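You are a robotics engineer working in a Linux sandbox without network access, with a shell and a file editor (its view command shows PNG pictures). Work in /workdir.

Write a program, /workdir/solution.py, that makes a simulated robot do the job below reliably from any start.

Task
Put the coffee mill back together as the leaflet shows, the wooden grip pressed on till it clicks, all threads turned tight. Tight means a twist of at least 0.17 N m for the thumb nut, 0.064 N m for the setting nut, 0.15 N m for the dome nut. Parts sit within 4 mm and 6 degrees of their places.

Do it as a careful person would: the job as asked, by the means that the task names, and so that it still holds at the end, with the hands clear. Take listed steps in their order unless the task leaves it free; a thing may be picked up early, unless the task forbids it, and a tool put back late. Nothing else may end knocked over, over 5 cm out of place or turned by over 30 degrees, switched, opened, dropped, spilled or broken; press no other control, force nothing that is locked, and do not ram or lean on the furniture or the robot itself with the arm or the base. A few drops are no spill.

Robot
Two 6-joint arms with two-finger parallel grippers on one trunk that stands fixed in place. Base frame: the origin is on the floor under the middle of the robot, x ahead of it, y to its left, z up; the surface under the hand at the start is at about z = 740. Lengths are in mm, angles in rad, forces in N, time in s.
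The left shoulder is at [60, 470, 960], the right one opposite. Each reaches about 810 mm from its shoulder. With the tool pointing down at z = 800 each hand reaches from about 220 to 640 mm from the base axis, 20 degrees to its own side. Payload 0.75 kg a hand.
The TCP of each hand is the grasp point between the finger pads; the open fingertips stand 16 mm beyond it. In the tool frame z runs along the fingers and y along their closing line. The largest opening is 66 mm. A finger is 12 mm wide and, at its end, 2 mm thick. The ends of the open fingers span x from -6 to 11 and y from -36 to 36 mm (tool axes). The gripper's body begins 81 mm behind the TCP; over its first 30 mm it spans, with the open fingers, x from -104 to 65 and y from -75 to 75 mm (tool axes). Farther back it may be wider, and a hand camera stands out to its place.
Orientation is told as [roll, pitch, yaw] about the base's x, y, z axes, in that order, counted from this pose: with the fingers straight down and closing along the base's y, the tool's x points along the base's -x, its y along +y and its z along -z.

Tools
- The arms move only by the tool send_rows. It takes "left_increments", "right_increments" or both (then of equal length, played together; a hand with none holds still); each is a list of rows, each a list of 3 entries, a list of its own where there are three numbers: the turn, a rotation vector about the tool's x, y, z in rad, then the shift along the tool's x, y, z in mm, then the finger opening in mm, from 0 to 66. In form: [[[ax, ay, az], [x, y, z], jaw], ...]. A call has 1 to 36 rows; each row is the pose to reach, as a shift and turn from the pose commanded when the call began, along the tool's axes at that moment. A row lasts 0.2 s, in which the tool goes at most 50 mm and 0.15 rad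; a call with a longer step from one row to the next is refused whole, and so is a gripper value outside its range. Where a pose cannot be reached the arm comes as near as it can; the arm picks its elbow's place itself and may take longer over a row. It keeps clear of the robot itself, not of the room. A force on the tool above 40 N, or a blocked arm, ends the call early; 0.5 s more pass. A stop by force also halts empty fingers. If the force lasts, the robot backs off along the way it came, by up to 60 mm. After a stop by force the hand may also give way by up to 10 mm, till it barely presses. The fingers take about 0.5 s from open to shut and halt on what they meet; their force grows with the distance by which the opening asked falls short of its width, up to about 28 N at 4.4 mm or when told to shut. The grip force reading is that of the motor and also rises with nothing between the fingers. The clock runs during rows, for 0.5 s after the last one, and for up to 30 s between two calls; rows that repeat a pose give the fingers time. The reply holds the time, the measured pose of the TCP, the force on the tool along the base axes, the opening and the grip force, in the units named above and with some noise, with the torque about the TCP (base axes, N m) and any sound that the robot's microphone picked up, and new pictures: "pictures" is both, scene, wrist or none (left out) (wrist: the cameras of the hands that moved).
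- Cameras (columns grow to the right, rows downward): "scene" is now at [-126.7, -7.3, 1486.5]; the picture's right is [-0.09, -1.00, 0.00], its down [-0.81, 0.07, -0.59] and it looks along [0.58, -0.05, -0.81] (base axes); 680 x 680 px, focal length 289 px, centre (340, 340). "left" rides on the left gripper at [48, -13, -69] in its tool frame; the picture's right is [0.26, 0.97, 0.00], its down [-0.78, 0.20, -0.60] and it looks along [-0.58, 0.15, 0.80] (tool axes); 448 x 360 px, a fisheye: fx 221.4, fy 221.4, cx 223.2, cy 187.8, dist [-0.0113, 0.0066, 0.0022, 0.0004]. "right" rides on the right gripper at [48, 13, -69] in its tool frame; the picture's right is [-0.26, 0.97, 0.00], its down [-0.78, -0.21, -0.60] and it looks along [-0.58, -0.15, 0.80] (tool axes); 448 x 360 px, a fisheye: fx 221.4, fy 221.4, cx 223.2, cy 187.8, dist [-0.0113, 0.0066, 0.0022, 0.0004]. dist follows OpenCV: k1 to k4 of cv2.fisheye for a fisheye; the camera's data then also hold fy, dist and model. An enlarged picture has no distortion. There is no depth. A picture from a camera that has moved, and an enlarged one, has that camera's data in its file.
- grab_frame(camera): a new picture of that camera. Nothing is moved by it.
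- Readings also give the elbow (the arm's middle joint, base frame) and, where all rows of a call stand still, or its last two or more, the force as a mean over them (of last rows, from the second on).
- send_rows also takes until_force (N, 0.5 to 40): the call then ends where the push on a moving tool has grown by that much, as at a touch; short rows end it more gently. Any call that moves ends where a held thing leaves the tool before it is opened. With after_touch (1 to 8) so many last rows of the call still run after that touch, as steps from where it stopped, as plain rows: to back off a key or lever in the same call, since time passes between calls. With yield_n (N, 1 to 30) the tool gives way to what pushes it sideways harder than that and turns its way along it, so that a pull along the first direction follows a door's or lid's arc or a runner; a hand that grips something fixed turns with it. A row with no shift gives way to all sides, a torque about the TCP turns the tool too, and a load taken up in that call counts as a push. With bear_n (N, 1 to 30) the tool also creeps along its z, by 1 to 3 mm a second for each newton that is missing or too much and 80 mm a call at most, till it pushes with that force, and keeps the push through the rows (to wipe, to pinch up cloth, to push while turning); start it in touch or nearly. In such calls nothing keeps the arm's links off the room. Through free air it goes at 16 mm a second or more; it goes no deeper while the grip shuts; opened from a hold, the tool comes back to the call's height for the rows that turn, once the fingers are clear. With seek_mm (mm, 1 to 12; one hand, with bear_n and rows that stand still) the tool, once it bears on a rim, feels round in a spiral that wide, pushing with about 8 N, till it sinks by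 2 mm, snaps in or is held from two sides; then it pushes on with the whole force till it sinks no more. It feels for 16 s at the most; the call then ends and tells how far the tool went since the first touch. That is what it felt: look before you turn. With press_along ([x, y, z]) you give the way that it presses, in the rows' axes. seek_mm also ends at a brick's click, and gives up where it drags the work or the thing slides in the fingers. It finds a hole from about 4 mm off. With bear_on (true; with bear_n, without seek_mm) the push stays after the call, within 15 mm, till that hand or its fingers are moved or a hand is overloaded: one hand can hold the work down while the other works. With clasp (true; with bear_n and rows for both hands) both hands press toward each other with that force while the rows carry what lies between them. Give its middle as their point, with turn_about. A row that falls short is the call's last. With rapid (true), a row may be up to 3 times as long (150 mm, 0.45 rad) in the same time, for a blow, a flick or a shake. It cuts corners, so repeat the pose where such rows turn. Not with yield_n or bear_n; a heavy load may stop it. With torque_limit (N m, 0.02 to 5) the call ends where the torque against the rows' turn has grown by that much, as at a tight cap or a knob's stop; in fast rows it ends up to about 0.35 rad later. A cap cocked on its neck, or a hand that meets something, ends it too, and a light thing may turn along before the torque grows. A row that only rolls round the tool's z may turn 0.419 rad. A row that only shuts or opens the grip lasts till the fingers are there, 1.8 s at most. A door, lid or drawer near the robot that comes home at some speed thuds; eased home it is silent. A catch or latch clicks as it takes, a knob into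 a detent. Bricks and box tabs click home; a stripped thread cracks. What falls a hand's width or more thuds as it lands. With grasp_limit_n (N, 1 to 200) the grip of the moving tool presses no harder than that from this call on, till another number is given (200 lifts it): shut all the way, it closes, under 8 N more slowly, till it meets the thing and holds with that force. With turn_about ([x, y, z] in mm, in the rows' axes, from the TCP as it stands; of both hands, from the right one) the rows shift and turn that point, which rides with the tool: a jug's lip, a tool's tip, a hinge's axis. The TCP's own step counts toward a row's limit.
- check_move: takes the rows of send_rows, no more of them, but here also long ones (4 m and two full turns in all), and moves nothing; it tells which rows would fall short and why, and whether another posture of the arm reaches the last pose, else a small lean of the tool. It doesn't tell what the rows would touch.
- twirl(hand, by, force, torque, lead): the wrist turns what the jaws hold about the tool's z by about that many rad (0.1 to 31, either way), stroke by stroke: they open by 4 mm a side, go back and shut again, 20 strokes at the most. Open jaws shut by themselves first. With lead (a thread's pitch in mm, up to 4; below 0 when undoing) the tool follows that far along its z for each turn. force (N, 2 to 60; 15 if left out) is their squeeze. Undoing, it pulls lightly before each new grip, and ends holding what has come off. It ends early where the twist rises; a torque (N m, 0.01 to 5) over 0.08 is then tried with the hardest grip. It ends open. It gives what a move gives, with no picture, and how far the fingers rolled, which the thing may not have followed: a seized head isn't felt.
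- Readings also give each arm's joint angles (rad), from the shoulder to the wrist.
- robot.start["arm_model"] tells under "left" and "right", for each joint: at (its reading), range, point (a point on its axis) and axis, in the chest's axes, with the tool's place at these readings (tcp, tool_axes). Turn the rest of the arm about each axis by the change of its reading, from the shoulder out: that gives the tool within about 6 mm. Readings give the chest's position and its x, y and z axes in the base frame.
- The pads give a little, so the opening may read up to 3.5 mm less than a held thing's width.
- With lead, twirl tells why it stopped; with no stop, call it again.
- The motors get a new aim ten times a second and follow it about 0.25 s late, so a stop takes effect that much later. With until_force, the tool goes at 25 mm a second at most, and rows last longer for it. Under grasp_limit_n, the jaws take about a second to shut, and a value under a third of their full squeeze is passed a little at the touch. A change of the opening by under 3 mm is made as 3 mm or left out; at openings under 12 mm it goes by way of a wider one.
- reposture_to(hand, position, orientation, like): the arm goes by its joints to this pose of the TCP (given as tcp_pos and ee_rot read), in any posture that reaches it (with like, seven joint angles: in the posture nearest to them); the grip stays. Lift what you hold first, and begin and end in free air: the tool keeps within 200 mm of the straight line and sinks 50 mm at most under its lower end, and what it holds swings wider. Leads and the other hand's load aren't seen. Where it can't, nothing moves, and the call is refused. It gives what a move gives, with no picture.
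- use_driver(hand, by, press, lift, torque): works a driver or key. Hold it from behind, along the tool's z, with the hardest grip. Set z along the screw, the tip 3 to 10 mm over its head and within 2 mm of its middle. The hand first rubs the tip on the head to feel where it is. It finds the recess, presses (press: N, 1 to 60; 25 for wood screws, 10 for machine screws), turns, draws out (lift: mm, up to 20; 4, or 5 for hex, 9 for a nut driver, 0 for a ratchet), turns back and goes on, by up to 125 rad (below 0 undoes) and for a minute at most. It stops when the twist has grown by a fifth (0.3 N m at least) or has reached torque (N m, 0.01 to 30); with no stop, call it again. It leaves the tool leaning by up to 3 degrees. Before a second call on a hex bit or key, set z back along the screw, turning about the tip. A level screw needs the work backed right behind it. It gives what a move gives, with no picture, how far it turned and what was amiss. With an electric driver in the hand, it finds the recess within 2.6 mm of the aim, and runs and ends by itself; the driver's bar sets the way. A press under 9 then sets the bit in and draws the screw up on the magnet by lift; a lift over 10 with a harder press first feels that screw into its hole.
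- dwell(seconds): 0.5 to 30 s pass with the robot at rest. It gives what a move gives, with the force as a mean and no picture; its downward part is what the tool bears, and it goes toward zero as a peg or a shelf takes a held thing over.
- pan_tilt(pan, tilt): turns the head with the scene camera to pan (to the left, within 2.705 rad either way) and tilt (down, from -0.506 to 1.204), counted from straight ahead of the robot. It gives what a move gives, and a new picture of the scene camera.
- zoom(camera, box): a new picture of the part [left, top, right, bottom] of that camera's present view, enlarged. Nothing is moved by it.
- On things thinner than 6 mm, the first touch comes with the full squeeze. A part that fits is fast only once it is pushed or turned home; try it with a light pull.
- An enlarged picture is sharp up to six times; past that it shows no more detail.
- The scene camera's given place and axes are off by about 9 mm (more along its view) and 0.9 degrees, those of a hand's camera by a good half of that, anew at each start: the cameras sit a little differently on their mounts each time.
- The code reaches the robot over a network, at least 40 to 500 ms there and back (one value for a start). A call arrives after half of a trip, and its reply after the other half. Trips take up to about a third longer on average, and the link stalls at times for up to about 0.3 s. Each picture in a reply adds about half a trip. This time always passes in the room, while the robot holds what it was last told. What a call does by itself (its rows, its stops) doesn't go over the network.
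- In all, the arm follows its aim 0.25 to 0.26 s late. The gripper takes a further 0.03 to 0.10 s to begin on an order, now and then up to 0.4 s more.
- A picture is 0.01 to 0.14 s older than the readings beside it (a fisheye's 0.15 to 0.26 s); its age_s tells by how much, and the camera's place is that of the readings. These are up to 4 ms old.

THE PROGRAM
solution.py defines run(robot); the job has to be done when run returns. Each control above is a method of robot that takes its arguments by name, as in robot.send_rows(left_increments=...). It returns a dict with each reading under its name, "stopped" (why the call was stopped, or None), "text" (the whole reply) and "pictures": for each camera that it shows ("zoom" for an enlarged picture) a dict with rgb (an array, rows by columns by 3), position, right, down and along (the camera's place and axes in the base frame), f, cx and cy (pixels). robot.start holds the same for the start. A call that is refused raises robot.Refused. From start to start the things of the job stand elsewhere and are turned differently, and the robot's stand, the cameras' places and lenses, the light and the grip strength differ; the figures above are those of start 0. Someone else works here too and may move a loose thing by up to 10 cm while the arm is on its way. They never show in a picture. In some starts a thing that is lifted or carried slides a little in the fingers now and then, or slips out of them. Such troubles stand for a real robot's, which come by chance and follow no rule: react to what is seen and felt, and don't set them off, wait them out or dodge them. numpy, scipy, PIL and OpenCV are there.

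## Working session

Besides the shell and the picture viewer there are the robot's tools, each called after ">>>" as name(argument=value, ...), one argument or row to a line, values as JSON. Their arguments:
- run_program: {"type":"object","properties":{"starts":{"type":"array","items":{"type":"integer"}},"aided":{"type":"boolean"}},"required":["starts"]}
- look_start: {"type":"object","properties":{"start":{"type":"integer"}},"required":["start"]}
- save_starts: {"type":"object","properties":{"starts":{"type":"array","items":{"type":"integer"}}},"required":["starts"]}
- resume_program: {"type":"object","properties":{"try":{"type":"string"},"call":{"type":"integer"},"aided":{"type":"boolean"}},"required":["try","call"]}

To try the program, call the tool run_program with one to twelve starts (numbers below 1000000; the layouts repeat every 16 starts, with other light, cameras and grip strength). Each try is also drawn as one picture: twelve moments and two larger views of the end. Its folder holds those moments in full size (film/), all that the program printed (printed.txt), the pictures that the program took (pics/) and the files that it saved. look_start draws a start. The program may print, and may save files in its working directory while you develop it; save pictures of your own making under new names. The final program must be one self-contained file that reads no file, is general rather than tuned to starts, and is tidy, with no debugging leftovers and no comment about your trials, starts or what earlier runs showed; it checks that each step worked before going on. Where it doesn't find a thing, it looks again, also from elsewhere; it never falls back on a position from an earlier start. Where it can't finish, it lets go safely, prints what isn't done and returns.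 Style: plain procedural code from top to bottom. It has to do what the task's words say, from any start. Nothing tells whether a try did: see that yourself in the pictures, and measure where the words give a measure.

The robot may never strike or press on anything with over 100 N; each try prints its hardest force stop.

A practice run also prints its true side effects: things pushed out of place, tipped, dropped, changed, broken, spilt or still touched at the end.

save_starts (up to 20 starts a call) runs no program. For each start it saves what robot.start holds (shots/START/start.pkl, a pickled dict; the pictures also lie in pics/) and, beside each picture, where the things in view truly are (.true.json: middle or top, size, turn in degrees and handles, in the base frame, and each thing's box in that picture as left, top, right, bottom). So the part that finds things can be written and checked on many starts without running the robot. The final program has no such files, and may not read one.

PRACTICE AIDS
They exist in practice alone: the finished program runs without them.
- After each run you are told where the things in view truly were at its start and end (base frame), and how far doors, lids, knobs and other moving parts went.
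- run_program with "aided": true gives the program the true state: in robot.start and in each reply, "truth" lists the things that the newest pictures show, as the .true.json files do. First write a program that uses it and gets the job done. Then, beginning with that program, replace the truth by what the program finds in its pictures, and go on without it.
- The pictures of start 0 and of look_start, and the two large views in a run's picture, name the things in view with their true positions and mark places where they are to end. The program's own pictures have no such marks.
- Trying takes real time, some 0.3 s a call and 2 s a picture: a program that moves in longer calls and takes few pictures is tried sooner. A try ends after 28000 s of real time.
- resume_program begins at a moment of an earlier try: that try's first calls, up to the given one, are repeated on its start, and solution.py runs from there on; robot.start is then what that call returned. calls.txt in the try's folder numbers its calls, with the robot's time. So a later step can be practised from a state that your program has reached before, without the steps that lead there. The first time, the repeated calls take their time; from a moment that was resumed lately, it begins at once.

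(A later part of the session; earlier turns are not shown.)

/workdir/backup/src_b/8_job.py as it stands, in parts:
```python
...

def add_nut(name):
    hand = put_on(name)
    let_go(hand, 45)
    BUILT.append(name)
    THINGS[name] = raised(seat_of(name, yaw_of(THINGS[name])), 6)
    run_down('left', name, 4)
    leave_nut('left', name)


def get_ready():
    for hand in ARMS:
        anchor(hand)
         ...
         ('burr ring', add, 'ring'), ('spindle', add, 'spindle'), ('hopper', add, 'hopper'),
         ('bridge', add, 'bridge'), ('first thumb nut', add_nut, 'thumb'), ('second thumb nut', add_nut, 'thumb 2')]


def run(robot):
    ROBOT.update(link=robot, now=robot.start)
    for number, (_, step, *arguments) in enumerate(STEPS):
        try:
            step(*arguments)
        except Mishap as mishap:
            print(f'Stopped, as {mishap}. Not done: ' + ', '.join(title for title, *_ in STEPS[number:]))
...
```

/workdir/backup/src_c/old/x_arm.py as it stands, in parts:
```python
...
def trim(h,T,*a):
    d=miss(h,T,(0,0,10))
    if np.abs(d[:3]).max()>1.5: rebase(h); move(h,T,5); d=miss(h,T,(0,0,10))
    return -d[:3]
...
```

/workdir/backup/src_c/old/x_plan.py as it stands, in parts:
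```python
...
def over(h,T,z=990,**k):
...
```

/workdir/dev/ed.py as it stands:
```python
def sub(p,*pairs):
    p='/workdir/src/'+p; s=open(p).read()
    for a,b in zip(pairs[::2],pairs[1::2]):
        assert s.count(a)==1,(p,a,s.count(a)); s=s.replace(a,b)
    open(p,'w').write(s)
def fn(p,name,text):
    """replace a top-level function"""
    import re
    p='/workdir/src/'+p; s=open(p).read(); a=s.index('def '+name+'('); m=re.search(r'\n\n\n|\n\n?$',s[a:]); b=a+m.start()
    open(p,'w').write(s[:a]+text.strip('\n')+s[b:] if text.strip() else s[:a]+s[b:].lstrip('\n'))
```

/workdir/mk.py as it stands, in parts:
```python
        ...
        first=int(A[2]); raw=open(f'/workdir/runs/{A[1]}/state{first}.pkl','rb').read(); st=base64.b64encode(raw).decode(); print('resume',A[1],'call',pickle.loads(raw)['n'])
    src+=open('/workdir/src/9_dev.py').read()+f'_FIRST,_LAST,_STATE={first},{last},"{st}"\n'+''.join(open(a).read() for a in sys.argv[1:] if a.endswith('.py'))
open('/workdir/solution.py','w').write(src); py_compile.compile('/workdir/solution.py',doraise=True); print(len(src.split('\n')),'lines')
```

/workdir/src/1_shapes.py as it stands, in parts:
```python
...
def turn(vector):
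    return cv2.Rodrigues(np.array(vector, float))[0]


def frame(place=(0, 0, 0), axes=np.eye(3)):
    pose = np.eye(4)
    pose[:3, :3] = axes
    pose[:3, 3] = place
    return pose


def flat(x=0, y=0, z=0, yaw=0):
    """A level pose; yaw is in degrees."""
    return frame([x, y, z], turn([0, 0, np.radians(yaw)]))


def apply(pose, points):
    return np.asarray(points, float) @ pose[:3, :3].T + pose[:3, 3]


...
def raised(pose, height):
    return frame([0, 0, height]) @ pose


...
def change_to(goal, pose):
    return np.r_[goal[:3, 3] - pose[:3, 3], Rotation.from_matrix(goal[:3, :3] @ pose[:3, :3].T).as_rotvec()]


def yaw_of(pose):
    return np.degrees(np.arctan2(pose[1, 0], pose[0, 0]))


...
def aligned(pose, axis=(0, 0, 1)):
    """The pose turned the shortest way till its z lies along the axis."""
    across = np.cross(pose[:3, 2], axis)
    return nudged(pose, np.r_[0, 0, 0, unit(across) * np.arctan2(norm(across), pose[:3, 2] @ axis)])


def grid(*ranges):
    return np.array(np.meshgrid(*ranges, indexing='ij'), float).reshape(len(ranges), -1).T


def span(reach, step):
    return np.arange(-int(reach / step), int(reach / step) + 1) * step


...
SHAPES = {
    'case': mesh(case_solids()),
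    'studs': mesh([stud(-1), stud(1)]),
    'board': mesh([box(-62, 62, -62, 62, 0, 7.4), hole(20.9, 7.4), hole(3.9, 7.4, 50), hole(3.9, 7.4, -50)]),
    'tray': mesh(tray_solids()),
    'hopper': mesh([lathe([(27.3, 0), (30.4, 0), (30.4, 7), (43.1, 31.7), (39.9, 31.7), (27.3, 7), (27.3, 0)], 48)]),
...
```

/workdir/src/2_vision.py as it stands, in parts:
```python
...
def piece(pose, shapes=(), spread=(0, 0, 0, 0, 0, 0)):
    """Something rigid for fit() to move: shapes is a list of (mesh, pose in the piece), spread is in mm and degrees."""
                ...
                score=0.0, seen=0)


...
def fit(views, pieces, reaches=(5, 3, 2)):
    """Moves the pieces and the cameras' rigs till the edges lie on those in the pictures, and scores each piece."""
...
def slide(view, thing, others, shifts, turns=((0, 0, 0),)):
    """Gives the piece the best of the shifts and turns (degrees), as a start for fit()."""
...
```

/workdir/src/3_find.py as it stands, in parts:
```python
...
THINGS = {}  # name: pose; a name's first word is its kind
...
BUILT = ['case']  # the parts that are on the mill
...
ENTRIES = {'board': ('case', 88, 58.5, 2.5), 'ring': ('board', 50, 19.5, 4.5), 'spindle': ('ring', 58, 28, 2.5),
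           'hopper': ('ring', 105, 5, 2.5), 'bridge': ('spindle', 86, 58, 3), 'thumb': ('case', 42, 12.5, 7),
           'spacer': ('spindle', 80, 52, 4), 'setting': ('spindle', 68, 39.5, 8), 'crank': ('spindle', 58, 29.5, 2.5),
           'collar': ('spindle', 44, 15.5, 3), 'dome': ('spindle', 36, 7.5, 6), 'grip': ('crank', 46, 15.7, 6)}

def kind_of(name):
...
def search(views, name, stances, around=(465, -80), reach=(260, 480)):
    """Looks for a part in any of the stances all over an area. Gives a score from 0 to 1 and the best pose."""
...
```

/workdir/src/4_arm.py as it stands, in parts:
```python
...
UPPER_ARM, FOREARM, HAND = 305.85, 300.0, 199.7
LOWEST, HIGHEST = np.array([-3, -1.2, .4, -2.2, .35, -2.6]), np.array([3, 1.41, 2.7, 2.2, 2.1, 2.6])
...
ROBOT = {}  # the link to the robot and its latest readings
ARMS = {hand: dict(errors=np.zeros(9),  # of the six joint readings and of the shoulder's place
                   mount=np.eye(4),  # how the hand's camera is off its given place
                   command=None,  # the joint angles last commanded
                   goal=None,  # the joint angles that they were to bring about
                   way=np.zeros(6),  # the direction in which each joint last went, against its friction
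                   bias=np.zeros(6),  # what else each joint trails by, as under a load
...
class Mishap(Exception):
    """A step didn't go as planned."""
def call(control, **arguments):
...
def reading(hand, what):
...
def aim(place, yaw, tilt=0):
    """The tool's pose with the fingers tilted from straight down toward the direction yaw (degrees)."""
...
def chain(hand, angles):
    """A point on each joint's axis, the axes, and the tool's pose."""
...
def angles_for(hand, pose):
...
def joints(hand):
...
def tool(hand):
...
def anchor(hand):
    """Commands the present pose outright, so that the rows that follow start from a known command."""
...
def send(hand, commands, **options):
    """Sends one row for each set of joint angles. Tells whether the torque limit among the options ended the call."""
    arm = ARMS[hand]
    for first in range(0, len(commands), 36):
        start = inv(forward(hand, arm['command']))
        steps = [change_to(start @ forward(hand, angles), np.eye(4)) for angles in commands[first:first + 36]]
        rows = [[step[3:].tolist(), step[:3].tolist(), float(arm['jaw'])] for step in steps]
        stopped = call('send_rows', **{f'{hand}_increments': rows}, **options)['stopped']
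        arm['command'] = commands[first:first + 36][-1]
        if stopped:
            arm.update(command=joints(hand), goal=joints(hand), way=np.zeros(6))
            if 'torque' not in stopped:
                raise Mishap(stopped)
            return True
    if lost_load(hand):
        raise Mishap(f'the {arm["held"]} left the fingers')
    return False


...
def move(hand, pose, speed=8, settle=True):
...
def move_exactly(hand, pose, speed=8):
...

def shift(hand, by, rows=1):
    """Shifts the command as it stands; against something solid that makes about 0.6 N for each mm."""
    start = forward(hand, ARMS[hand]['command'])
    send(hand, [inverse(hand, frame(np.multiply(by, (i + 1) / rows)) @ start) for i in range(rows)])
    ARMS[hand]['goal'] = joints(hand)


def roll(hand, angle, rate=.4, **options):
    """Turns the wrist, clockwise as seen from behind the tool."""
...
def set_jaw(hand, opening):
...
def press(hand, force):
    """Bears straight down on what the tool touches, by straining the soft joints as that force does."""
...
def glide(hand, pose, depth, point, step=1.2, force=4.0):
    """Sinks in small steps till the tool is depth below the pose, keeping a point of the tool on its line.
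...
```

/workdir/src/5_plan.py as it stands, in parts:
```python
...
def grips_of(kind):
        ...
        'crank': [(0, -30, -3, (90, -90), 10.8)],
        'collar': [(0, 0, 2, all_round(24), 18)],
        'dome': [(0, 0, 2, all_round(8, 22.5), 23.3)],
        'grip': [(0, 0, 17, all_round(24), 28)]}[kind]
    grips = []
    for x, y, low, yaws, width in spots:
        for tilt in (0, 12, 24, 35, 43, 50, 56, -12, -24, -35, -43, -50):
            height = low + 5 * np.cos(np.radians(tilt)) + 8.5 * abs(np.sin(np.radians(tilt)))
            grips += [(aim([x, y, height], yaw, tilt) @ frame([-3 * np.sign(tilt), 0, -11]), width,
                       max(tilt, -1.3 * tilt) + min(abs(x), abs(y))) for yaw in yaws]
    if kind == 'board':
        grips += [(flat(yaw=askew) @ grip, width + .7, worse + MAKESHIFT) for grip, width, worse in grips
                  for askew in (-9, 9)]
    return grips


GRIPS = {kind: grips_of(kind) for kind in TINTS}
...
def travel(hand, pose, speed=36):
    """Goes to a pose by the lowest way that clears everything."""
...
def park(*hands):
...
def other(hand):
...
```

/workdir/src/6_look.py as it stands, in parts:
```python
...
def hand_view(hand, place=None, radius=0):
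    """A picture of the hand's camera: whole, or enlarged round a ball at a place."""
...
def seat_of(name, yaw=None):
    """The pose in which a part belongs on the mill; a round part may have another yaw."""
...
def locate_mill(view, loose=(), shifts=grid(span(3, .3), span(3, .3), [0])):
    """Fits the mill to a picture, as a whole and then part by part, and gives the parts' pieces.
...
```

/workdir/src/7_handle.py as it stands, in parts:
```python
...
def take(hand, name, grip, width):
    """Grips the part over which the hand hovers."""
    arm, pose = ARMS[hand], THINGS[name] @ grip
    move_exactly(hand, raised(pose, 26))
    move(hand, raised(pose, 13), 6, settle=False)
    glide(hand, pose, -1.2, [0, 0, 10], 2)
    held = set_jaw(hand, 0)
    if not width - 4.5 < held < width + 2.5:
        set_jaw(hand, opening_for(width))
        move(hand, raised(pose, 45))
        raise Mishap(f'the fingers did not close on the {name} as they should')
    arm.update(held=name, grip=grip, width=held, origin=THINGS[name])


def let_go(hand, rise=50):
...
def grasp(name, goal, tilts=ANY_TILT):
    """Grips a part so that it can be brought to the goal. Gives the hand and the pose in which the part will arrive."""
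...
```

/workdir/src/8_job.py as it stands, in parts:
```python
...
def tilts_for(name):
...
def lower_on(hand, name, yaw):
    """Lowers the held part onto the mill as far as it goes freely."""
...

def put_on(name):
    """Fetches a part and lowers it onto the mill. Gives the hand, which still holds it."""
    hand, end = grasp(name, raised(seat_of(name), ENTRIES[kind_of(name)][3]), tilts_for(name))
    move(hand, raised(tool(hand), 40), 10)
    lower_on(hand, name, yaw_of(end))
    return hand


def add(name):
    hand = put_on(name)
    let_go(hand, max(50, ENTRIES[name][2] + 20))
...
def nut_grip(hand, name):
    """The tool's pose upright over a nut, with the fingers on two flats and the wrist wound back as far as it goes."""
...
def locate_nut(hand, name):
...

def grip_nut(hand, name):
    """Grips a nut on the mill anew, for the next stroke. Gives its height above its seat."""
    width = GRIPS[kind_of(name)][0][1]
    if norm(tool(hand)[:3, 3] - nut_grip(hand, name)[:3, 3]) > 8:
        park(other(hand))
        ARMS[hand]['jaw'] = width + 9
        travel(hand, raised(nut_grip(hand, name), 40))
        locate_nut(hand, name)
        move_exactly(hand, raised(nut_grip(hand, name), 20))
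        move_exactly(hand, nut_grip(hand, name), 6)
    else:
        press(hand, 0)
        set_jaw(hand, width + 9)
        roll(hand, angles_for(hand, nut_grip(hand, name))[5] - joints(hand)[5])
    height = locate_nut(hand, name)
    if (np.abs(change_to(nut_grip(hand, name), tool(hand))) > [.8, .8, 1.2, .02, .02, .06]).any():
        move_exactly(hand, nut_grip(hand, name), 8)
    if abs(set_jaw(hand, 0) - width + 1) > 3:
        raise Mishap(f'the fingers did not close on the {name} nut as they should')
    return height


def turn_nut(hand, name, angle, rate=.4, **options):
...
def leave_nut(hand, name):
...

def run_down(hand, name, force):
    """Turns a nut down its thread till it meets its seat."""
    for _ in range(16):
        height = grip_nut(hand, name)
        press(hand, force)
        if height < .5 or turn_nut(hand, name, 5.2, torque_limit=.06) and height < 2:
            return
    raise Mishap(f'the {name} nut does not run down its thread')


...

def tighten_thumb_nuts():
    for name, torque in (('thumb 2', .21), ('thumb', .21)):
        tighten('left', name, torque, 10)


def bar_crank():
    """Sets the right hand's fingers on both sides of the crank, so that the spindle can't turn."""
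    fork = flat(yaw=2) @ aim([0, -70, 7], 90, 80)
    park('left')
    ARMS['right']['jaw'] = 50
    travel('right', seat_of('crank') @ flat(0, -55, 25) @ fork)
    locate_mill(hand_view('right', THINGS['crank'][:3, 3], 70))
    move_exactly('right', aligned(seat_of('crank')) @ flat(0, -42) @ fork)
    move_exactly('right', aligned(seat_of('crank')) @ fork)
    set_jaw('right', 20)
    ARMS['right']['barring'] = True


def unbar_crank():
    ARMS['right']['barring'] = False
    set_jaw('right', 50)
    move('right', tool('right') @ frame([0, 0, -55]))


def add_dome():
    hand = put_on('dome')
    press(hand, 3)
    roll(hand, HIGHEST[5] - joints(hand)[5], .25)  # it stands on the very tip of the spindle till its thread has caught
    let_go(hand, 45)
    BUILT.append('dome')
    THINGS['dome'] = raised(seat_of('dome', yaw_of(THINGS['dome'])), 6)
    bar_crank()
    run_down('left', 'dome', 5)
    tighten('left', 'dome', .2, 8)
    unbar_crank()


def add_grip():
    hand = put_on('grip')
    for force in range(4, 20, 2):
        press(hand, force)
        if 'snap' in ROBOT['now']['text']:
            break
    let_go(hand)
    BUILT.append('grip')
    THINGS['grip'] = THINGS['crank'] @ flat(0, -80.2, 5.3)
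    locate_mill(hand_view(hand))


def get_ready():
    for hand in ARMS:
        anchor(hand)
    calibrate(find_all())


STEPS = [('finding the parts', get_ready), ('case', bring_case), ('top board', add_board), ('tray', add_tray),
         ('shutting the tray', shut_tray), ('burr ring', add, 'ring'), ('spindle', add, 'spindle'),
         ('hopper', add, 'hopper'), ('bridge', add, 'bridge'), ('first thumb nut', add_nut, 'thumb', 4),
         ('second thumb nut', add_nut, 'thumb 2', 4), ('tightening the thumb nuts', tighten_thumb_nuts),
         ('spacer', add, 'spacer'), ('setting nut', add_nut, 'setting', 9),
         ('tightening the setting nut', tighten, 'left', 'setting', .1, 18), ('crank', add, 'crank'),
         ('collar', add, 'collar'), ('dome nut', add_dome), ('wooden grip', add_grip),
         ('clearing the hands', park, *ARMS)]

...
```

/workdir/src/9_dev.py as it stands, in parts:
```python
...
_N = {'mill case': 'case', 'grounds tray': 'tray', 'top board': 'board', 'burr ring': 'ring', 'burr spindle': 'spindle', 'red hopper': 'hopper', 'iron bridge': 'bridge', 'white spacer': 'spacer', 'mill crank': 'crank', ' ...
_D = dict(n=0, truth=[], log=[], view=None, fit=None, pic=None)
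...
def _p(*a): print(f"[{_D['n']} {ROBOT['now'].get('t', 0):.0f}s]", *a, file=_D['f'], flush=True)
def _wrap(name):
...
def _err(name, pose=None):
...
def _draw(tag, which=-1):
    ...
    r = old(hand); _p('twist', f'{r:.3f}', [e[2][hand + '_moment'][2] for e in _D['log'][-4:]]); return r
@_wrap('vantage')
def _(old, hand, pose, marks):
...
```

```bash
cd /workdir && grep -n "^def " src/2_vision.py src/3_find.py | cut -d: -f3 | tr '\n' ' '; python3 - <<'E'
import re
for f,names in (('2_vision',['piece','slide','fit']),('3_find',['part','loose_spread','aligned','standing']),('6_look',['hand_view','bystanders','part','loose_spread']),('1_shapes',['aligned','change_to','nudged'])):
    s=open(f'/workdir/src/{f}.py').read()
    for n in names:
        m=re.search(rf'def {n}\(.*?\n\n\n',s+'\n\n',re.S)
        if m: print(m[0].strip())
E
```

```text
def piece(pose, shapes=(), spread=(0, 0, 0, 0, 0, 0)) def camera_of(picture) def view_of(picture, rig, mount, screens=()) def eye(view) def pixel(view, points) def in_picture(view, points) def outline(view, pieces, spacing=4, crop=True) def edge_normals(view, points, ways) def nearby_edges(view, at, normals, reach) def fit(views, pieces, reaches=(5, 3, 2)) def edge_maps(view, blur) def agreement(view, points, ways, shifts, turns=None, blur=1.5) def slide(view, thing, others, shifts, turns=((0, 0, 0),)) def swivel(view, pieces) def silhouette(view, pieces) def tints(view) def kind_of(name) def surface_dots(shape, spacing=4) def dots_of(name, pose=None) def part(name, spread=(0, 0, 0, 0, 0, 0), pose=None) def bystanders(place, *apart_from) def standing(name, height=TABLE, yaw=0, reach=180) def likely_places(view, name, places, lift) def search(views, name, stances, around=(465, -80), reach=(260, 480)) def piece(pose, shapes=(), spread=(0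, 0, 0, 0, 0, 0)):
    """Something rigid for fit() to move: shapes is a list of (mesh, pose in the piece), spread is in mm and degrees."""
    return dict(pose=pose, guess=pose, shapes=list(shapes), spread=np.r_[spread[:3], np.radians(spread[3:])] + 1e-6,
                score=0.0, seen=0)
def slide(view, thing, others, shifts, turns=((0, 0, 0),)):
    """Gives the piece the best of the shifts and turns (degrees), as a start for fit()."""
    start, tries = thing['pose'], []
    for angles in np.radians(turns):
        thing['pose'] = nudged(start, np.r_[0, 0, 0, angles])
        scores = agreement(view, *outline(view, [thing, *others], 8)[0], shifts @ eye(view)[:3, :3], blur=2.2)
        tries.append((scores.max(), np.r_[shifts[scores.argmax()], angles]))
    score, change = max(tries, key=lambda entry: entry[0])
    thing['pose'] = nudged(start, change) if score > 0 else start
def fit(views, pieces, reaches=(5, 3, 2)):
    """Moves the pieces and the cameras' rigs till the edges lie on those in the pictures, and scores each piece."""
    movers = list({id(thing): thing for thing in [*pieces, *(view['rig'] for view in views)]}.values())
    columns = {id(thing): np.arange(6 * i, 6 * i + 6) for i, thing in enumerate(movers)}
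    stiffness = np.concatenate([thing['spread'] for thing in movers]) ** -2.0
    for reach in reaches:
        blocks = []
        for view in views:
            camera, shown = eye(view), view.get('shows', pieces)
            for thing, (points, ways) in zip(shown, outline(view, shown)):
                if len(points):
                    at, normals, world = pixel(view, points), edge_normals(view, points, ways), apply(camera, points)
                    slope = np.stack([((pixel(view, points + .01 * axis) - at) * normals).sum(1) / .01
                                      for axis in camera[:3, :3]], 1)
                    slopes = np.hstack([slope, np.cross(world - thing['pose'][:3, 3], slope),
                                        -slope, -np.cross(world - view['rig']['pose'][:3, 3], slope)])
                    where = np.tile(np.r_[columns[id(thing)], columns[id(view['rig'])]], (len(points), 1))
                    found = nearby_edges(view, at, normals, reach * max(1, (view['f'] / 400) ** .5))
                    blocks.append((slopes, where, *found))
        if not blocks:
            return
        slopes, where, distances, weights = map(np.vstack, zip(*blocks))
        jacobian = sparse.csr_matrix((slopes.ravel(), where.ravel(), 12 * np.arange(len(slopes) + 1)),
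                                     (len(slopes), len(stiffness)))
        strayed = np.concatenate([change_to(thing['pose'], thing['guess']) for thing in movers])
        step = np.zeros(len(stiffness))
        for blur in np.geomspace(max(reach / 2, .7), max(reach / 6, .5), 6):
            belief = weights * np.exp(-.5 * ((distances - (jacobian @ step)[:, None]) / blur) ** 2)
            belief *= .25 / blur ** 2 / (belief.sum(1, keepdims=True) + .15)
            normal = (jacobian.T @ jacobian.multiply(belief.sum(1)[:, None])).toarray() + np.diag(stiffness)
            step = np.linalg.solve(normal, jacobian.T @ (belief * distances).sum(1) - stiffness * strayed)
        met = ((np.abs(distances - (jacobian @ step)[:, None]) < 1) & (weights > 0)).any(1)
        for thing in movers:
            own = (where[:, ::6] == columns[id(thing)][0]).any(1)
            thing['pose'] = nudged(thing['pose'], step[columns[id(thing)]])
            thing['seen'], thing['score'] = own.sum(), met[own].sum() / (own.sum() + 5)
def part(name, spread=(0, 0, 0, 0, 0, 0), pose=None):
    return piece(THINGS[name] if pose is None else pose, [(SHAPES[kind_of(name)], np.eye(4))], spread)
def standing(name, height=TABLE, yaw=0, reach=180):
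    """Upright poses of a part over the origin, in all directions that look different."""
    kind = kind_of(name)
    yaws = span(min(reach, 180 / SYMMETRY[kind]), 4) if kind in SYMMETRY else [0]
    return [flat(0, 0, height, yaw + more) for more in yaws]
def hand_view(hand, place=None, radius=0):
    """A picture of the hand's camera: whole, or enlarged round a ball at a place."""
    arm = ARMS[hand]
    if place is None:
        picture = call('grab_frame', camera=hand)['pictures'][hand]
    else:
        lens = arm['lens']
        middle = apply(inv(tool(hand) @ arm['mount'] @ lens['mount']), place)
        half = np.clip(lens['f'] * np.arctan(radius / norm(middle)), 55, 130)
        at = np.clip(pixel(lens, middle), half + 1, lens['size'] - half - 1)
        picture = call('zoom', camera=hand, box=np.r_[at - half, at + half].tolist())['pictures']['zoom']
    screens = [(FINGERS[side], flat(y=side * reading(hand, 'width') / 2)) for side in FINGERS]
    if arm['held']:
        screens.append((SHAPES[kind_of(arm['held'])], inv(arm['grip'])))
    return view_of(picture, piece(tool(hand)), arm['mount'] @ inv(read_pose(hand)) @ camera_of(picture), screens)
def loose_spread(name, aside, up):
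    return aside, aside, up, 0, 0, 6 * (kind_of(name) in SYMMETRY or kind_of(name) in FLATS)
def aligned(pose, axis=(0, 0, 1)):
    """The pose turned the shortest way till its z lies along the axis."""
    across = np.cross(pose[:3, 2], axis)
    return nudged(pose, np.r_[0, 0, 0, unit(across) * np.arctan2(norm(across), pose[:3, 2] @ axis)])
def change_to(goal, pose):
    return np.r_[goal[:3, 3] - pose[:3, 3], Rotation.from_matrix(goal[:3, :3] @ pose[:3, :3].T).as_rotvec()]
def nudged(pose, change):
    """The pose shifted by change[:3] and turned about its own origin by change[3:], both along the base axes."""
    return frame(pose[:3, 3] + change[:3], turn(change[3:]) @ pose[:3, :3])
```

```bash
cd /workdir && cat > /tmp/e.py <<'E'
exec(open('/workdir/dev/ed.py').read())
sub('4_arm.py',"""            arm.update(command=joints(hand), goal=joints(hand), way=np.zeros(6))
            if 'torque'""","""            arm['command'] = joints(hand)
            anchor(hand)
            if 'torque'""",
"def shift(hand, by, rows=1):",'''def trim(hand, pose):
    """Brings the fingertips onto their line by the wrist alone, whose joints stick the least."""
    for _ in range(3):
        miss = apply(inv(tool(hand)) @ pose, [0, 0, 10])[:2]
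        if norm(miss) < .7:
            return
        _, axes, now = chain(hand, joints(hand))
        change = np.linalg.solve((HAND + 10) * (np.cross(axes[3:5], now[:3, 2]) @ now[:3, :2]).T, miss)
        send(hand, [ARMS[hand]['command'] + np.r_[0, 0, 0, change, 0]])
        ARMS[hand]['goal'] = joints(hand)


def shift(hand, by, rows=1):''')
sub('5_plan.py',"frame([-3 * np.sign(tilt), 0, -11])","frame([-3 * np.sign(tilt) or -2 * (kind != 'dome'), 0, -11])")
sub('7_handle.py',"""    glide(hand, pose, -1.2, [0, 0, 10], 2)
""","""    glide(hand, pose, -1.2, [0, 0, 10], 2)
    trim(hand, pose)
""")
open('/workdir/src/6_look.py','a').write('''

def locate_crank(hand):
    """The crank's pose as a level hand sees it. Such a hand's readings are further off, most of all in height."""
    crank = THINGS['crank']
    view = hand_view(hand, apply(crank, [0, -50, 12]), 60)
    group = piece(crank, [(SHAPES[name], inv(crank) @ THINGS[name]) for name in BUILT[BUILT.index('setting'):]],
                  (5, 5, 5, 2, 2, 3))
    slide(view, group, [], grid(span(12, 1), span(12, 1), span(12, 1)), grid([0], [0], span(4, 2)))
    fit([view], [group])
    if group['score'] < .4:
        raise Mishap('the crank is not where it was')
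    return group['pose']
''')
sub('3_find.py',"('spindle', 36, 7.5, 6)","('spindle', 36, 9, 8)")
fn('8_job.py','grip_nut','''
def reach_nut(hand, name):
    """Sets the open fingers round a nut on the mill."""
    park(other(hand))
    ARMS[hand]['jaw'] = GRIPS[kind_of(name)][0][1] + 9
    travel(hand, raised(nut_grip(hand, name), 40))
    locate_nut(hand, name)
    move_exactly(hand, raised(nut_grip(hand, name), 22))
    glide(hand, nut_grip(hand, name), -1, [0, 0, 10], 2)


def centre_camera(hand, name):
    """Looks at a nut from two opposite sides, to find just where the wrist's axis lies in the picture."""
    places = []
    for angle in (np.pi, -np.pi):
        roll(hand, angle)
        locate_nut(hand, name)
        places.append(apply(THINGS[name], [0, 0, 8]))
    ARMS[hand]['mount'] = frame((places[0] - places[1]) @ tool(hand)[:3, :3] * [.5, .5, 0]) @ ARMS[hand]['mount']


def grip_nut(hand, name):
    """Grips the nut between the fingers anew, for the next stroke. Gives its height above its seat."""
    width = GRIPS[kind_of(name)][0][1]
    press(hand, 0)
    set_jaw(hand, width + 9)
    roll(hand, angles_for(hand, nut_grip(hand, name))[5] - joints(hand)[5])
    height = locate_nut(hand, name)
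    pose = nut_grip(hand, name)
    if (np.abs(change_to(pose, tool(hand))[:5]) > [4, 4, 2, .035, .035]).any():
        move_exactly(hand, raised(pose, 7))
        glide(hand, pose, -.7, [0, 0, 10])
    roll(hand, angles_for(hand, pose)[5] - joints(hand)[5])
    trim(hand, pose)
    if abs(set_jaw(hand, 0) - width + 1) > 3:
        raise Mishap(f'the fingers did not close on the {name} nut as they should')
    return height
''')
fn('8_job.py','run_down','''
def run_down(name, force):
    """Turns a nut down its thread till it meets its seat. The push keeps what it goes onto from turning along."""
    hand = 'left'
    reach_nut(hand, name)
    centre_camera(hand, name)
    for _ in range(16):
        height = grip_nut(hand, name)
        press(hand, force)
        if height < .5 or turn_nut(hand, name, 5.2, torque_limit=.06) and height < 2:
            return leave_nut(hand, name)
    raise Mishap(f'the {name} nut does not run down its thread')
''')
fn('8_job.py','twist','')
fn('8_job.py','tighten','''
def tighten(name, torque, force):
    """Turns a nut on till it resists with the torque."""
    hand = 'left'
    reach_nut(hand, name)
    for _ in range(8):
        grip_nut(hand, name)
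        press(hand, force)
        if turn_nut(hand, name, 1.4, .04, torque_limit=torque):
            return leave_nut(hand, name)
    raise Mishap(f'the {name} nut does not come tight')
''')
fn('8_job.py','add_nut','''
def add_nut(name):
    hand = put_on(name)
    if name == 'dome':  # it stands on the very tip of the spindle till its thread has caught
        press(hand, 4)
        roll(hand, HIGHEST[5] - joints(hand)[5], .25)
    let_go(hand, 60)
    BUILT.append(name)
    THINGS[name] = raised(seat_of(name, yaw_of(THINGS[name])), 6)
    locate_nut(hand, name)
''')
fn('8_job.py','tighten_thumb_nuts','')
fn('8_job.py','put_on','''
def put_on(name):
    """Fetches a part and lowers it onto the mill. Gives the hand, which still holds it."""
    hand, end = grasp(name, raised(seat_of(name), ENTRIES[kind_of(name)][3]), tilts_for(name))
    move(hand, raised(tool(hand), 40), 10)
    if name == 'dome':  # with the wrist wound back for a first stroke
        end = end @ flat(yaw=np.degrees(angles_for(hand, end @ ARMS[hand]['grip'])[5] + 2.3))
    lower_on(hand, name, yaw_of(end))
    return hand
''')
fn('8_job.py','bar_crank','''
def reach_crank(grip):
    """Brings the right hand level to the crank's end, to a pose given in the crank's frame."""
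    park('left')
    ARMS['right']['jaw'] = 66
    travel('right', aligned(THINGS['crank']) @ flat(0, -55) @ grip)
    crank = aligned(locate_crank('right'))
    move_exactly('right', crank @ flat(0, -38) @ grip)
    move_exactly('right', crank @ grip)
    trim('right', crank @ grip)
''')
fn('8_job.py','unbar_crank','''
def leave_crank():
    ARMS['right']['barring'] = False
    set_jaw('right', 66)
    move('right', tool('right') @ frame([0, 0, -55]))
''')
fn('8_job.py','add_dome','''
def screw_dome_down():
    """The right hand's fingers stand on both sides of the crank meanwhile, so that the spindle can't turn."""
    reach_crank(aim([0, -70, 7], 90, 80))
    set_jaw('right', 20)
    ARMS['right']['barring'] = True
    run_down('dome', 6)
    tighten('dome', .19, 6)
    leave_crank()
''')
fn('8_job.py','add_grip','''
def add_grip():
    hand = put_on('grip')
    let_go(hand)
    BUILT.append('grip')
    locate_mill(hand_view(hand))


def click_grip_home():
    """Squeezes grip and crank together, since a push from above would lever the spindle over."""
    reach_crank(aim([0, -80.2, 22], 90, 90) @ flat(yaw=90) @ frame([-2.5, 0, -6]))
    set_jaw('right', 0)
    clicked = 'snap' in ROBOT['now']['text']
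    leave_crank()
    locate_crank('right')
    if not clicked:
        raise Mishap('the grip did not click')
''')
s=open('/workdir/src/8_job.py').read()
a=s.index("('first thumb nut'"); b=s.index("         ('clearing")
s=s[:a]+"""('first thumb nut', add_nut, 'thumb'),
         ('running it down', run_down, 'thumb', 8), ('second thumb nut', add_nut, 'thumb 2'),
         ('running it down', run_down, 'thumb 2', 8), ('tightening the second thumb nut', tighten, 'thumb 2', .2, 10),
         ('tightening the first thumb nut', tighten, 'thumb', .2, 10), ('spacer', add, 'spacer'),
         ('setting nut', add_nut, 'setting'), ('running it down', run_down, 'setting', 10),
         ('tightening the setting nut', tighten, 'setting', .075, 22), ('crank', add, 'crank'),
         ('collar', add, 'collar'), ('dome nut', add_nut, 'dome'), ('tightening the dome nut', screw_dome_down),
         ('wooden grip', add_grip), ('pressing the grip on', click_grip_home),
"""+s[b:]
s=s.replace('unbar_crank()','leave_crank()')
open('/workdir/src/8_job.py','w').write(s)
sub('9_dev.py',"@_wrap('vantage')","""@_wrap('centre_camera')
def _(old, hand, *a):
    m = ARMS[hand]['mount']; old(hand, *a); _p('centre', (ARMS[hand]['mount'] - m)[:3, 3])
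@_wrap('locate_crank')
def _(old, hand, *a):
    try: return old(hand, *a)
    finally: t = _D['fit'][1][0]; _p('crank', f"{t['score']:.2f}/{t['seen']}", change_to(t['pose'], t['guess']) * [1, 1, 1, 57, 57, 57], _err('crank', t['pose'])); _draw('crank')
@_wrap('vantage')""")
E
python3 /tmp/e.py; cat > dev/x_tight.py <<'E'
def _rel(name):
    call('zoom', camera='left', box=[100,100,340,340]); T=_D['truth']
    g=lambda k,p: min([t for t in T if _N.get(t['name'])==k], key=lambda t: norm(t['centre']-p))
    p=THINGS[name][:3,3]; n=g(kind_of(name),p); r=g('case' if 'thumb' in name else 'spindle',p)
    return f"rel{(n['yaw']-r['yaw'])%360:.0f} rod{r['yaw']:.0f} w{reading('left','width')}"
def _M(): return round(100*reading('left','moment')[2])
def _limits(name, force, L, most=1.4):
    for l in L:
        press('left',force); q=joints('left')[5]; s=turn_nut('left',name,most,.04,torque_limit=l); print(f' lim{l}',s,f"dq{joints('left')[5]-q:.2f}",_rel(name))
def _steps(name,n,top,step=.08):
    o=[]
    for i in range(n):
        turn_nut('left',name,step); m=_M(); o.append(f"M{m} {_rel(name).split()[0]}")
        if m>top: break
    print(' '.join(o),_rel(name),'F',reading('left','force')[2])
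def tighten(name, torque, force):
    h='left'; print(name)
    if name=='thumb 2' and not _D.get('again'):
        anchor(h); roll(h,-2-joints(h)[5]); print('air',[roll(h,1.4,r,torque_limit=.02) for r in(.04,.2)],[(roll(h,.08),_M())[1] for i in range(12)])
        reach_nut(h,name); centre_camera(h,name); grip_nut(h,name); press(h,force); _steps(name,14,36)
    elif name=='thumb':
        reach_nut(h,name); centre_camera(h,name); grip_nut(h,name); _limits(name,force,(.05,.1,.17,.2,.25)); _steps(name,3,50,.06); leave_nut(h,name)
        name='thumb 2'; print(name); reach_nut(h,name); grip_nut(h,name); print(_rel(name)); _limits(name,force,(.1,.17,.2,.25,.3))
    elif name=='setting':
        reach_nut(h,name)
        for f in(4,10,16,20,24,28):
            grip_nut(h,name); z=tool(h)[2,3]; press(h,f); R=np.array([(turn_nut(h,name,.08),_M(),reading(h,'force')[2])[1:] for i in range(10)])[2:].mean(0)
            print('press',f,R,f'dz{tool(h)[2,3]-z:.1f}',_rel(name))
            if f>=16: _limits(name,f,(.05,.075),.6)
    else:
        reach_nut(h,name); grip_nut(h,name); _limits(name,force,(.04,.04,.04,.1,.15,.19)); _steps(name,3,50,.06)
    leave_nut(h,name)
STEPS[:]=[(t,tighten if f.__name__=='tighten' else f,*a) for t,f,*a in STEPS]
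E
cp runs/046_start9/state13.pkl runs/046_start9/state13_old.pkl; cp runs/046_start9/state11.pkl runs/046_start9/state13.pkl; python3 dev/mock.py 9 2>&1 | tail -5 | cut -c1-300; ./mk.py 99 046_start9 13 dev/x_tight.py
```

```text
                    ~~~^^^^^^
  File "/workdir/src/2_vision.py", line 25, in eye
    return view['rig']['pose'] @ view['mount']
           ~~~~^^^^^^^
TypeError: 'NoneType' object is not subscriptable
resume 046_start9 call 705
1903 lines
```

```bash
cd /workdir && cat dev/mock.py | cut -c1-220
```

```text
"""Logic test with a perfect robot."""
import sys; exec(open('/workdir/dev/lib.py').read())
LAY=pickle.load(open('/workdir/dev/layouts.pkl','rb'))
CLK=[0,0]
for h,a in pickle.load(open('/workdir/runs/044_start0/state1.pkl','rb'))['ARMS'].items(): ARMS[h]['lens']=a['lens']
def desc(T): return f"az{np.degrees(np.arctan2(T[1,1],T[0,1]))-90:.0f}/t{-np.degrees(np.arcsin(T[2,0])):.0f}"
Q={}
def joints(hand): return Q[hand].copy()
def reading(hand,what): return {'width':ARMS[hand]['jaw'] or WID[0],'force':[0,0,0],'moment':[0,0,1]}[what]
WID=[0]
def lag(h,q): return np.zeros(6)
def anchor(h): ARMS[h].update(goal=joints(h),command=joints(h))
def send(hand,commands,**k):
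    P=[forward(hand,q) for q in [ARMS[hand]['command'],*commands]]
    for a,b,q in zip(P,P[1:],commands):
        d=change_to(b,a)
        if norm(d[:3])>50 or norm(d[3:])>.15 and norm(d[:3])>.01: print('  ROW TOO LONG',d)
    Cq=np.array(commands)
    if Cq[:,1].max()>1.41 or Cq[:,2].min()<.25 or Cq[:,4].min()<.15 or np.abs(Cq[:,5]).max()>2.85 or np.abs(Cq[:,3]).max()>2.6: print('  LIMIT',hand,Cq.min(0),Cq.max(0))
    ARMS[hand]['command']=Q[hand]=commands[-1]; CLK[0]+=len(commands)*.2+.8; CLK[1]+=1
    dots=obstacles(ARMS[hand]['held'],CUR[0])[::2]
    g=min(min(gaps(p,reading(hand,'width'),dots)) for p in P[::2]) if CHECK else 9
    if 'torque_limit' in k: Q[hand][5]=0; return True
    if g<1: print('  NEAR',hand,CUR[0],round(g,1),P[-1][:3,3])
CHECK='c' in sys.argv; CUR=[None]
def hand_view(*a): CLK[0]+=4
def locate(*a): CLK[0]+=4; return True
def locate_load(*a): CLK[0]+=4
def locate_mill(v,*a):
    for n in BUILT: THINGS[n]=seat_of(n)
    return {n:dict(score=1,seen=100,pose=THINGS[n]) for n in BUILT}
def call(*a,**k): return {'left_moment':[0,0,1]}
ROBOT['now']={'text':'snap'}
_v=vantage
def vantage(hand,pose,marks):
    r=_v(hand,pose,marks); print('v',(r-pose)[:3,3].round().astype(int),end=''); return r
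_take=take
def take(hand,name,grip,width):
    CUR[0]=name; WID[0]=width-1; print(f' {name}:{hand[0]}:{desc(THINGS[name]@grip)}',end=''); _take(hand,name,grip,width)
_lg=let_go
def let_go(hand,*a):
    n=ARMS[hand]['held']; _lg(hand,*a); print('>'+desc(tool(hand)),end='')
    if THINGS[n][2,3]<745: print(f'@{THINGS[n][0,3]:.0f},{THINGS[n][1,3]:.0f},{yaw_of(THINGS[n]):.0f}',end='')
for s in [int(a) for a in sys.argv[1:] if a.isdigit()] or range(16):
    t=time.time(); CLK[:]=0,0; THINGS.clear(); THINGS.update(from_truth(LAY[s])); BUILT[:]=['case']
    for i,n in enumerate(n for n in SEATS if n not in THINGS): THINGS[n]=flat(330+50*i,-430,TABLE); print('(no',n,')',end='')
    THINGS['rest'] = THINGS['board'] @ flat(z=-10); THINGS['rest 2'] = THINGS['bridge'] @ flat(-27, 0, -10)
    for h in ARMS: Q[h]=inverse(h,aim([340,390*np.sign(SHOULDERS[h][1]),1020],0)); anchor(h); ARMS[h].update(held=None,jaw=66)
    print('==',s,end='')
    try:
        for _,f,*a in STEPS[1:]: f(*a)
    except Mishap as e: print('\n   MISHAP',e)
    print(f'\n   sim {CLK[0]:.0f}s calls {CLK[1]} cpu {time.time()-t:.0f}')
```

```bash
cd /workdir && sed -i "s/^def locate_load(\*a): CLK\[0\]+=4/&\ndef locate_crank(*a): return THINGS['crank']/" dev/mock.py && python3 dev/mock.py 9 2>&1 | tail -8 | cut -c1-900
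```

```text
== 9 thumb:l:az16/t-24>az-15/t-24@340,200,-0 case:r:az-6/t50>az-270/t50@262,24,90 board:l:az10/t35>az-90/t35 tray:l:az-18/t24>az0/t24@520,20,0 tray:r:az0/t43>az-270/t43 ring:r:az-216/t-24v [0 0 0]>az-180/t-24 spindle:r:az24/t-0v [ 45 -36  18]>az75/t0 hopper:r:az-61/t-0v [-9 18  0]>az45/t-0 bridge:r:az-258/t-0v [ 36 -27  18]>az0/t-0 thumb:l:az-45/t-0v [18 -9  0]>az-45/t-0 thumb 2:l:az-48/t-0v [  9 -18   0]>az-45/t-0 spacer:l:az-43/t-0v [  0 -18   0]>az-60/t-0 setting:l:az-37/t-0v [ 18 -18   0]>az-54/t-0 crank:r:az-258/t-0v [-63   0   0]>az-225/t0 collar:r:az23/t-0v [ 0 18  0]>az75/t0 dome:r:az14/t-0v [-18  -9   0]>az-81/t1 grip:r:az22/t-0v [18  9  0]>az60/t0
   sim 1684s calls 812 cpu 14
```

>>> resume_program(
  try="046_start9",
  call=705,
  aided=true,
)

```text
start 9: the program ran to its end; ended at 2488 s after 1109 calls; force stops 0; side effects: none; picture: runs/047_start9/film.png
truly, at the start (base frame, mm): mill case middle [648.0, -47.0, 812.0], turned -96.0 degrees; grounds tray middle [482.0, 36.0, 757.0], turned -108.0 degrees; top board middle [643.0, 123.0, 754.0], turned -80.0 degrees; burr ring middle [573.0, -170.0, 752.0], turned -111.0 degrees; burr spindle middle [566.0, -247.0, 797.0], turned -126.0 degrees; red hopper middle [679.0, -197.0, 756.0], turned -91.0 degrees; iron bridge middle [411.0, -118.0, 753.0], turned -78.0 degrees; white spacer middle [441.0, 122.0, 746.0], turned -88.0 degrees; mill crank middle [358.0, -128.0, 761.0], turned -78.0 degrees; brass collar middle [517.0, -272.0, 744.0], turned -97.0 degrees; thumb nut middle [371.0, 39.0, 746.0], turned -59.0 degrees; thumb nut middle [438.0, 173.0, 746.0], turned -93.0 degrees; setting nut middle [540.0, 234.0, 745.0], turned -55.0 degrees; dome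 nut middle [446.0, -229.0, 749.0], turned -98.0 degrees; wooden grip middle [543.0, -333.0, 759.0], turned -68.0 degrees; red wound bobbin middle [390.0, -810.0, 746.0], turned -90.0 degrees
truly, at the end (base frame, mm): mill case middle [278.0, 43.0, 812.0], turned 11.0 degrees; grounds tray middle [281.0, 30.0, 767.0], turned 11.0 degrees; top board middle [279.0, 42.0, 829.0], turned -169.0 degrees; burr ring middle [279.0, 42.0, 825.0], turned -129.0 degrees; burr spindle middle [280.0, 43.0, 867.0], turned 113.0 degrees; red hopper middle [278.0, 41.0, 849.0], turned 24.0 degrees; iron bridge middle [279.0, 43.0, 868.0], turned -170.0 degrees; white spacer middle [279.0, 43.0, 877.0], turned -92.0 degrees; mill crank middle [304.0, 73.0, 905.0], turned 52.0 degrees; brass collar middle [279.0, 42.0, 912.0], turned 43.0 degrees; thumb nut middle [229.0, 34.0, 877.0], turned -94.0 degrees; thumb nut middle [327.0, 52.0, 877.0], turned -46.0 degrees; setting nut middle [280.0, 43.0, 889.0], turned 122.0 degrees; dome nut middle [280.0, 43.0, 925.0], turned -12.0 degrees; wooden grip middle [348.0, -213.0, 753.0], turned -7.0 degrees; bridge rest middle [386.0, -138.0, 745.0], turned -58.0 degrees
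thumb 2
air [False, False] [5, 5, 4, 3, 3, 6, 6, 4, 9, 9, 5, 4]
M28 rel271 M34 rel266 M29 rel264 M22 rel264 M14 rel264 M-10 rel264 M19 rel264 M35 rel262 M41 rel258 rel258 rod5 w22.0 F 8.0
thumb
 lim0.05 True dq0.24 rel344 rod5 w22.0
 lim0.1 True dq0.15 rel336 rod5 w22.0
 lim0.17 True dq0.27 rel321 rod5 w22.0
 lim0.2 True dq0.16 rel312 rod5 w22.0
 lim0.25 True dq0.17 rel304 rod5 w22.0
M44 rel303 M40 rel303 M47 rel303 rel303 rod-1 w22.4 F -1.1
thumb 2
rel258 rod0 w22.4
 lim0.1 True dq0.10 rel258 rod0 w22.0
 lim0.17 True dq0.03 rel258 rod0 w22.0
 lim0.2 True dq0.02 rel257 rod0 w22.0
 lim0.25 True dq0.03 rel256 rod0 w22.0
 lim0.3 True dq0.05 rel254 rod0 w22.4
setting
press 4 [8.6 2.2] dz-0.5 rel25 rod-116 w30.8
press 10 [15.  10.6] dz-0.7 rel21 rod-154 w30.8
press 16 [18.6 16.8] dz-0.7 rel12 rod169 w30.8
 lim0.05 True dq0.02 rel13 rod167 w30.8
 lim0.075 True dq0.26 rel9 rod156 w30.8
press 20 [18.9 19.5] dz-3.0 rel8 rod114 w33.1
 lim0.05 True dq0.04 rel8 rod114 w33.1
 lim0.075 True dq0.14 rel9 rod120 w30.8
press 24 [20.6 23.4] dz-3.8 rel8 rod65 w30.8
 lim0.05 True dq0.02 rel9 rod62 w30.4
 lim0.075 True dq0.27 rel9 rod47 w27.4
press 28 [20.2 25.8] dz-11.5 rel9 rod18 w30.4
 lim0.05 True dq0.05 rel9 rod15 w25.8
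 lim0.075 True dq0.03 rel9 rod14 w22.4
dome
 lim0.04 False dq1.39 rel359 rod179 w22.0
 lim0.04 False dq1.39 rel284 rod175 w22.0
 lim0.04 False dq1.39 rel236 rod143 w22.0
 lim0.1 False dq0.52 rel235 rod114 w22.0
 lim0.15 False dq0.00 rel235 rod114 w22.0
 lim0.19 False dq-0.00 rel235 rod114 w22.0
M9 rel235 M9 rel235 M-8 rel235 rel235 rod113 w22.0 F 7.5
Setback: the grip did not click.
Setback: the grip did not click.
Setback: the grip did not click.
ntimeError(a)
                      ^^^^^^^^^^^^^^^^^^^^^
RuntimeError: ('the grip did not click',)

calls 1814 cpu 23 MB 166
```

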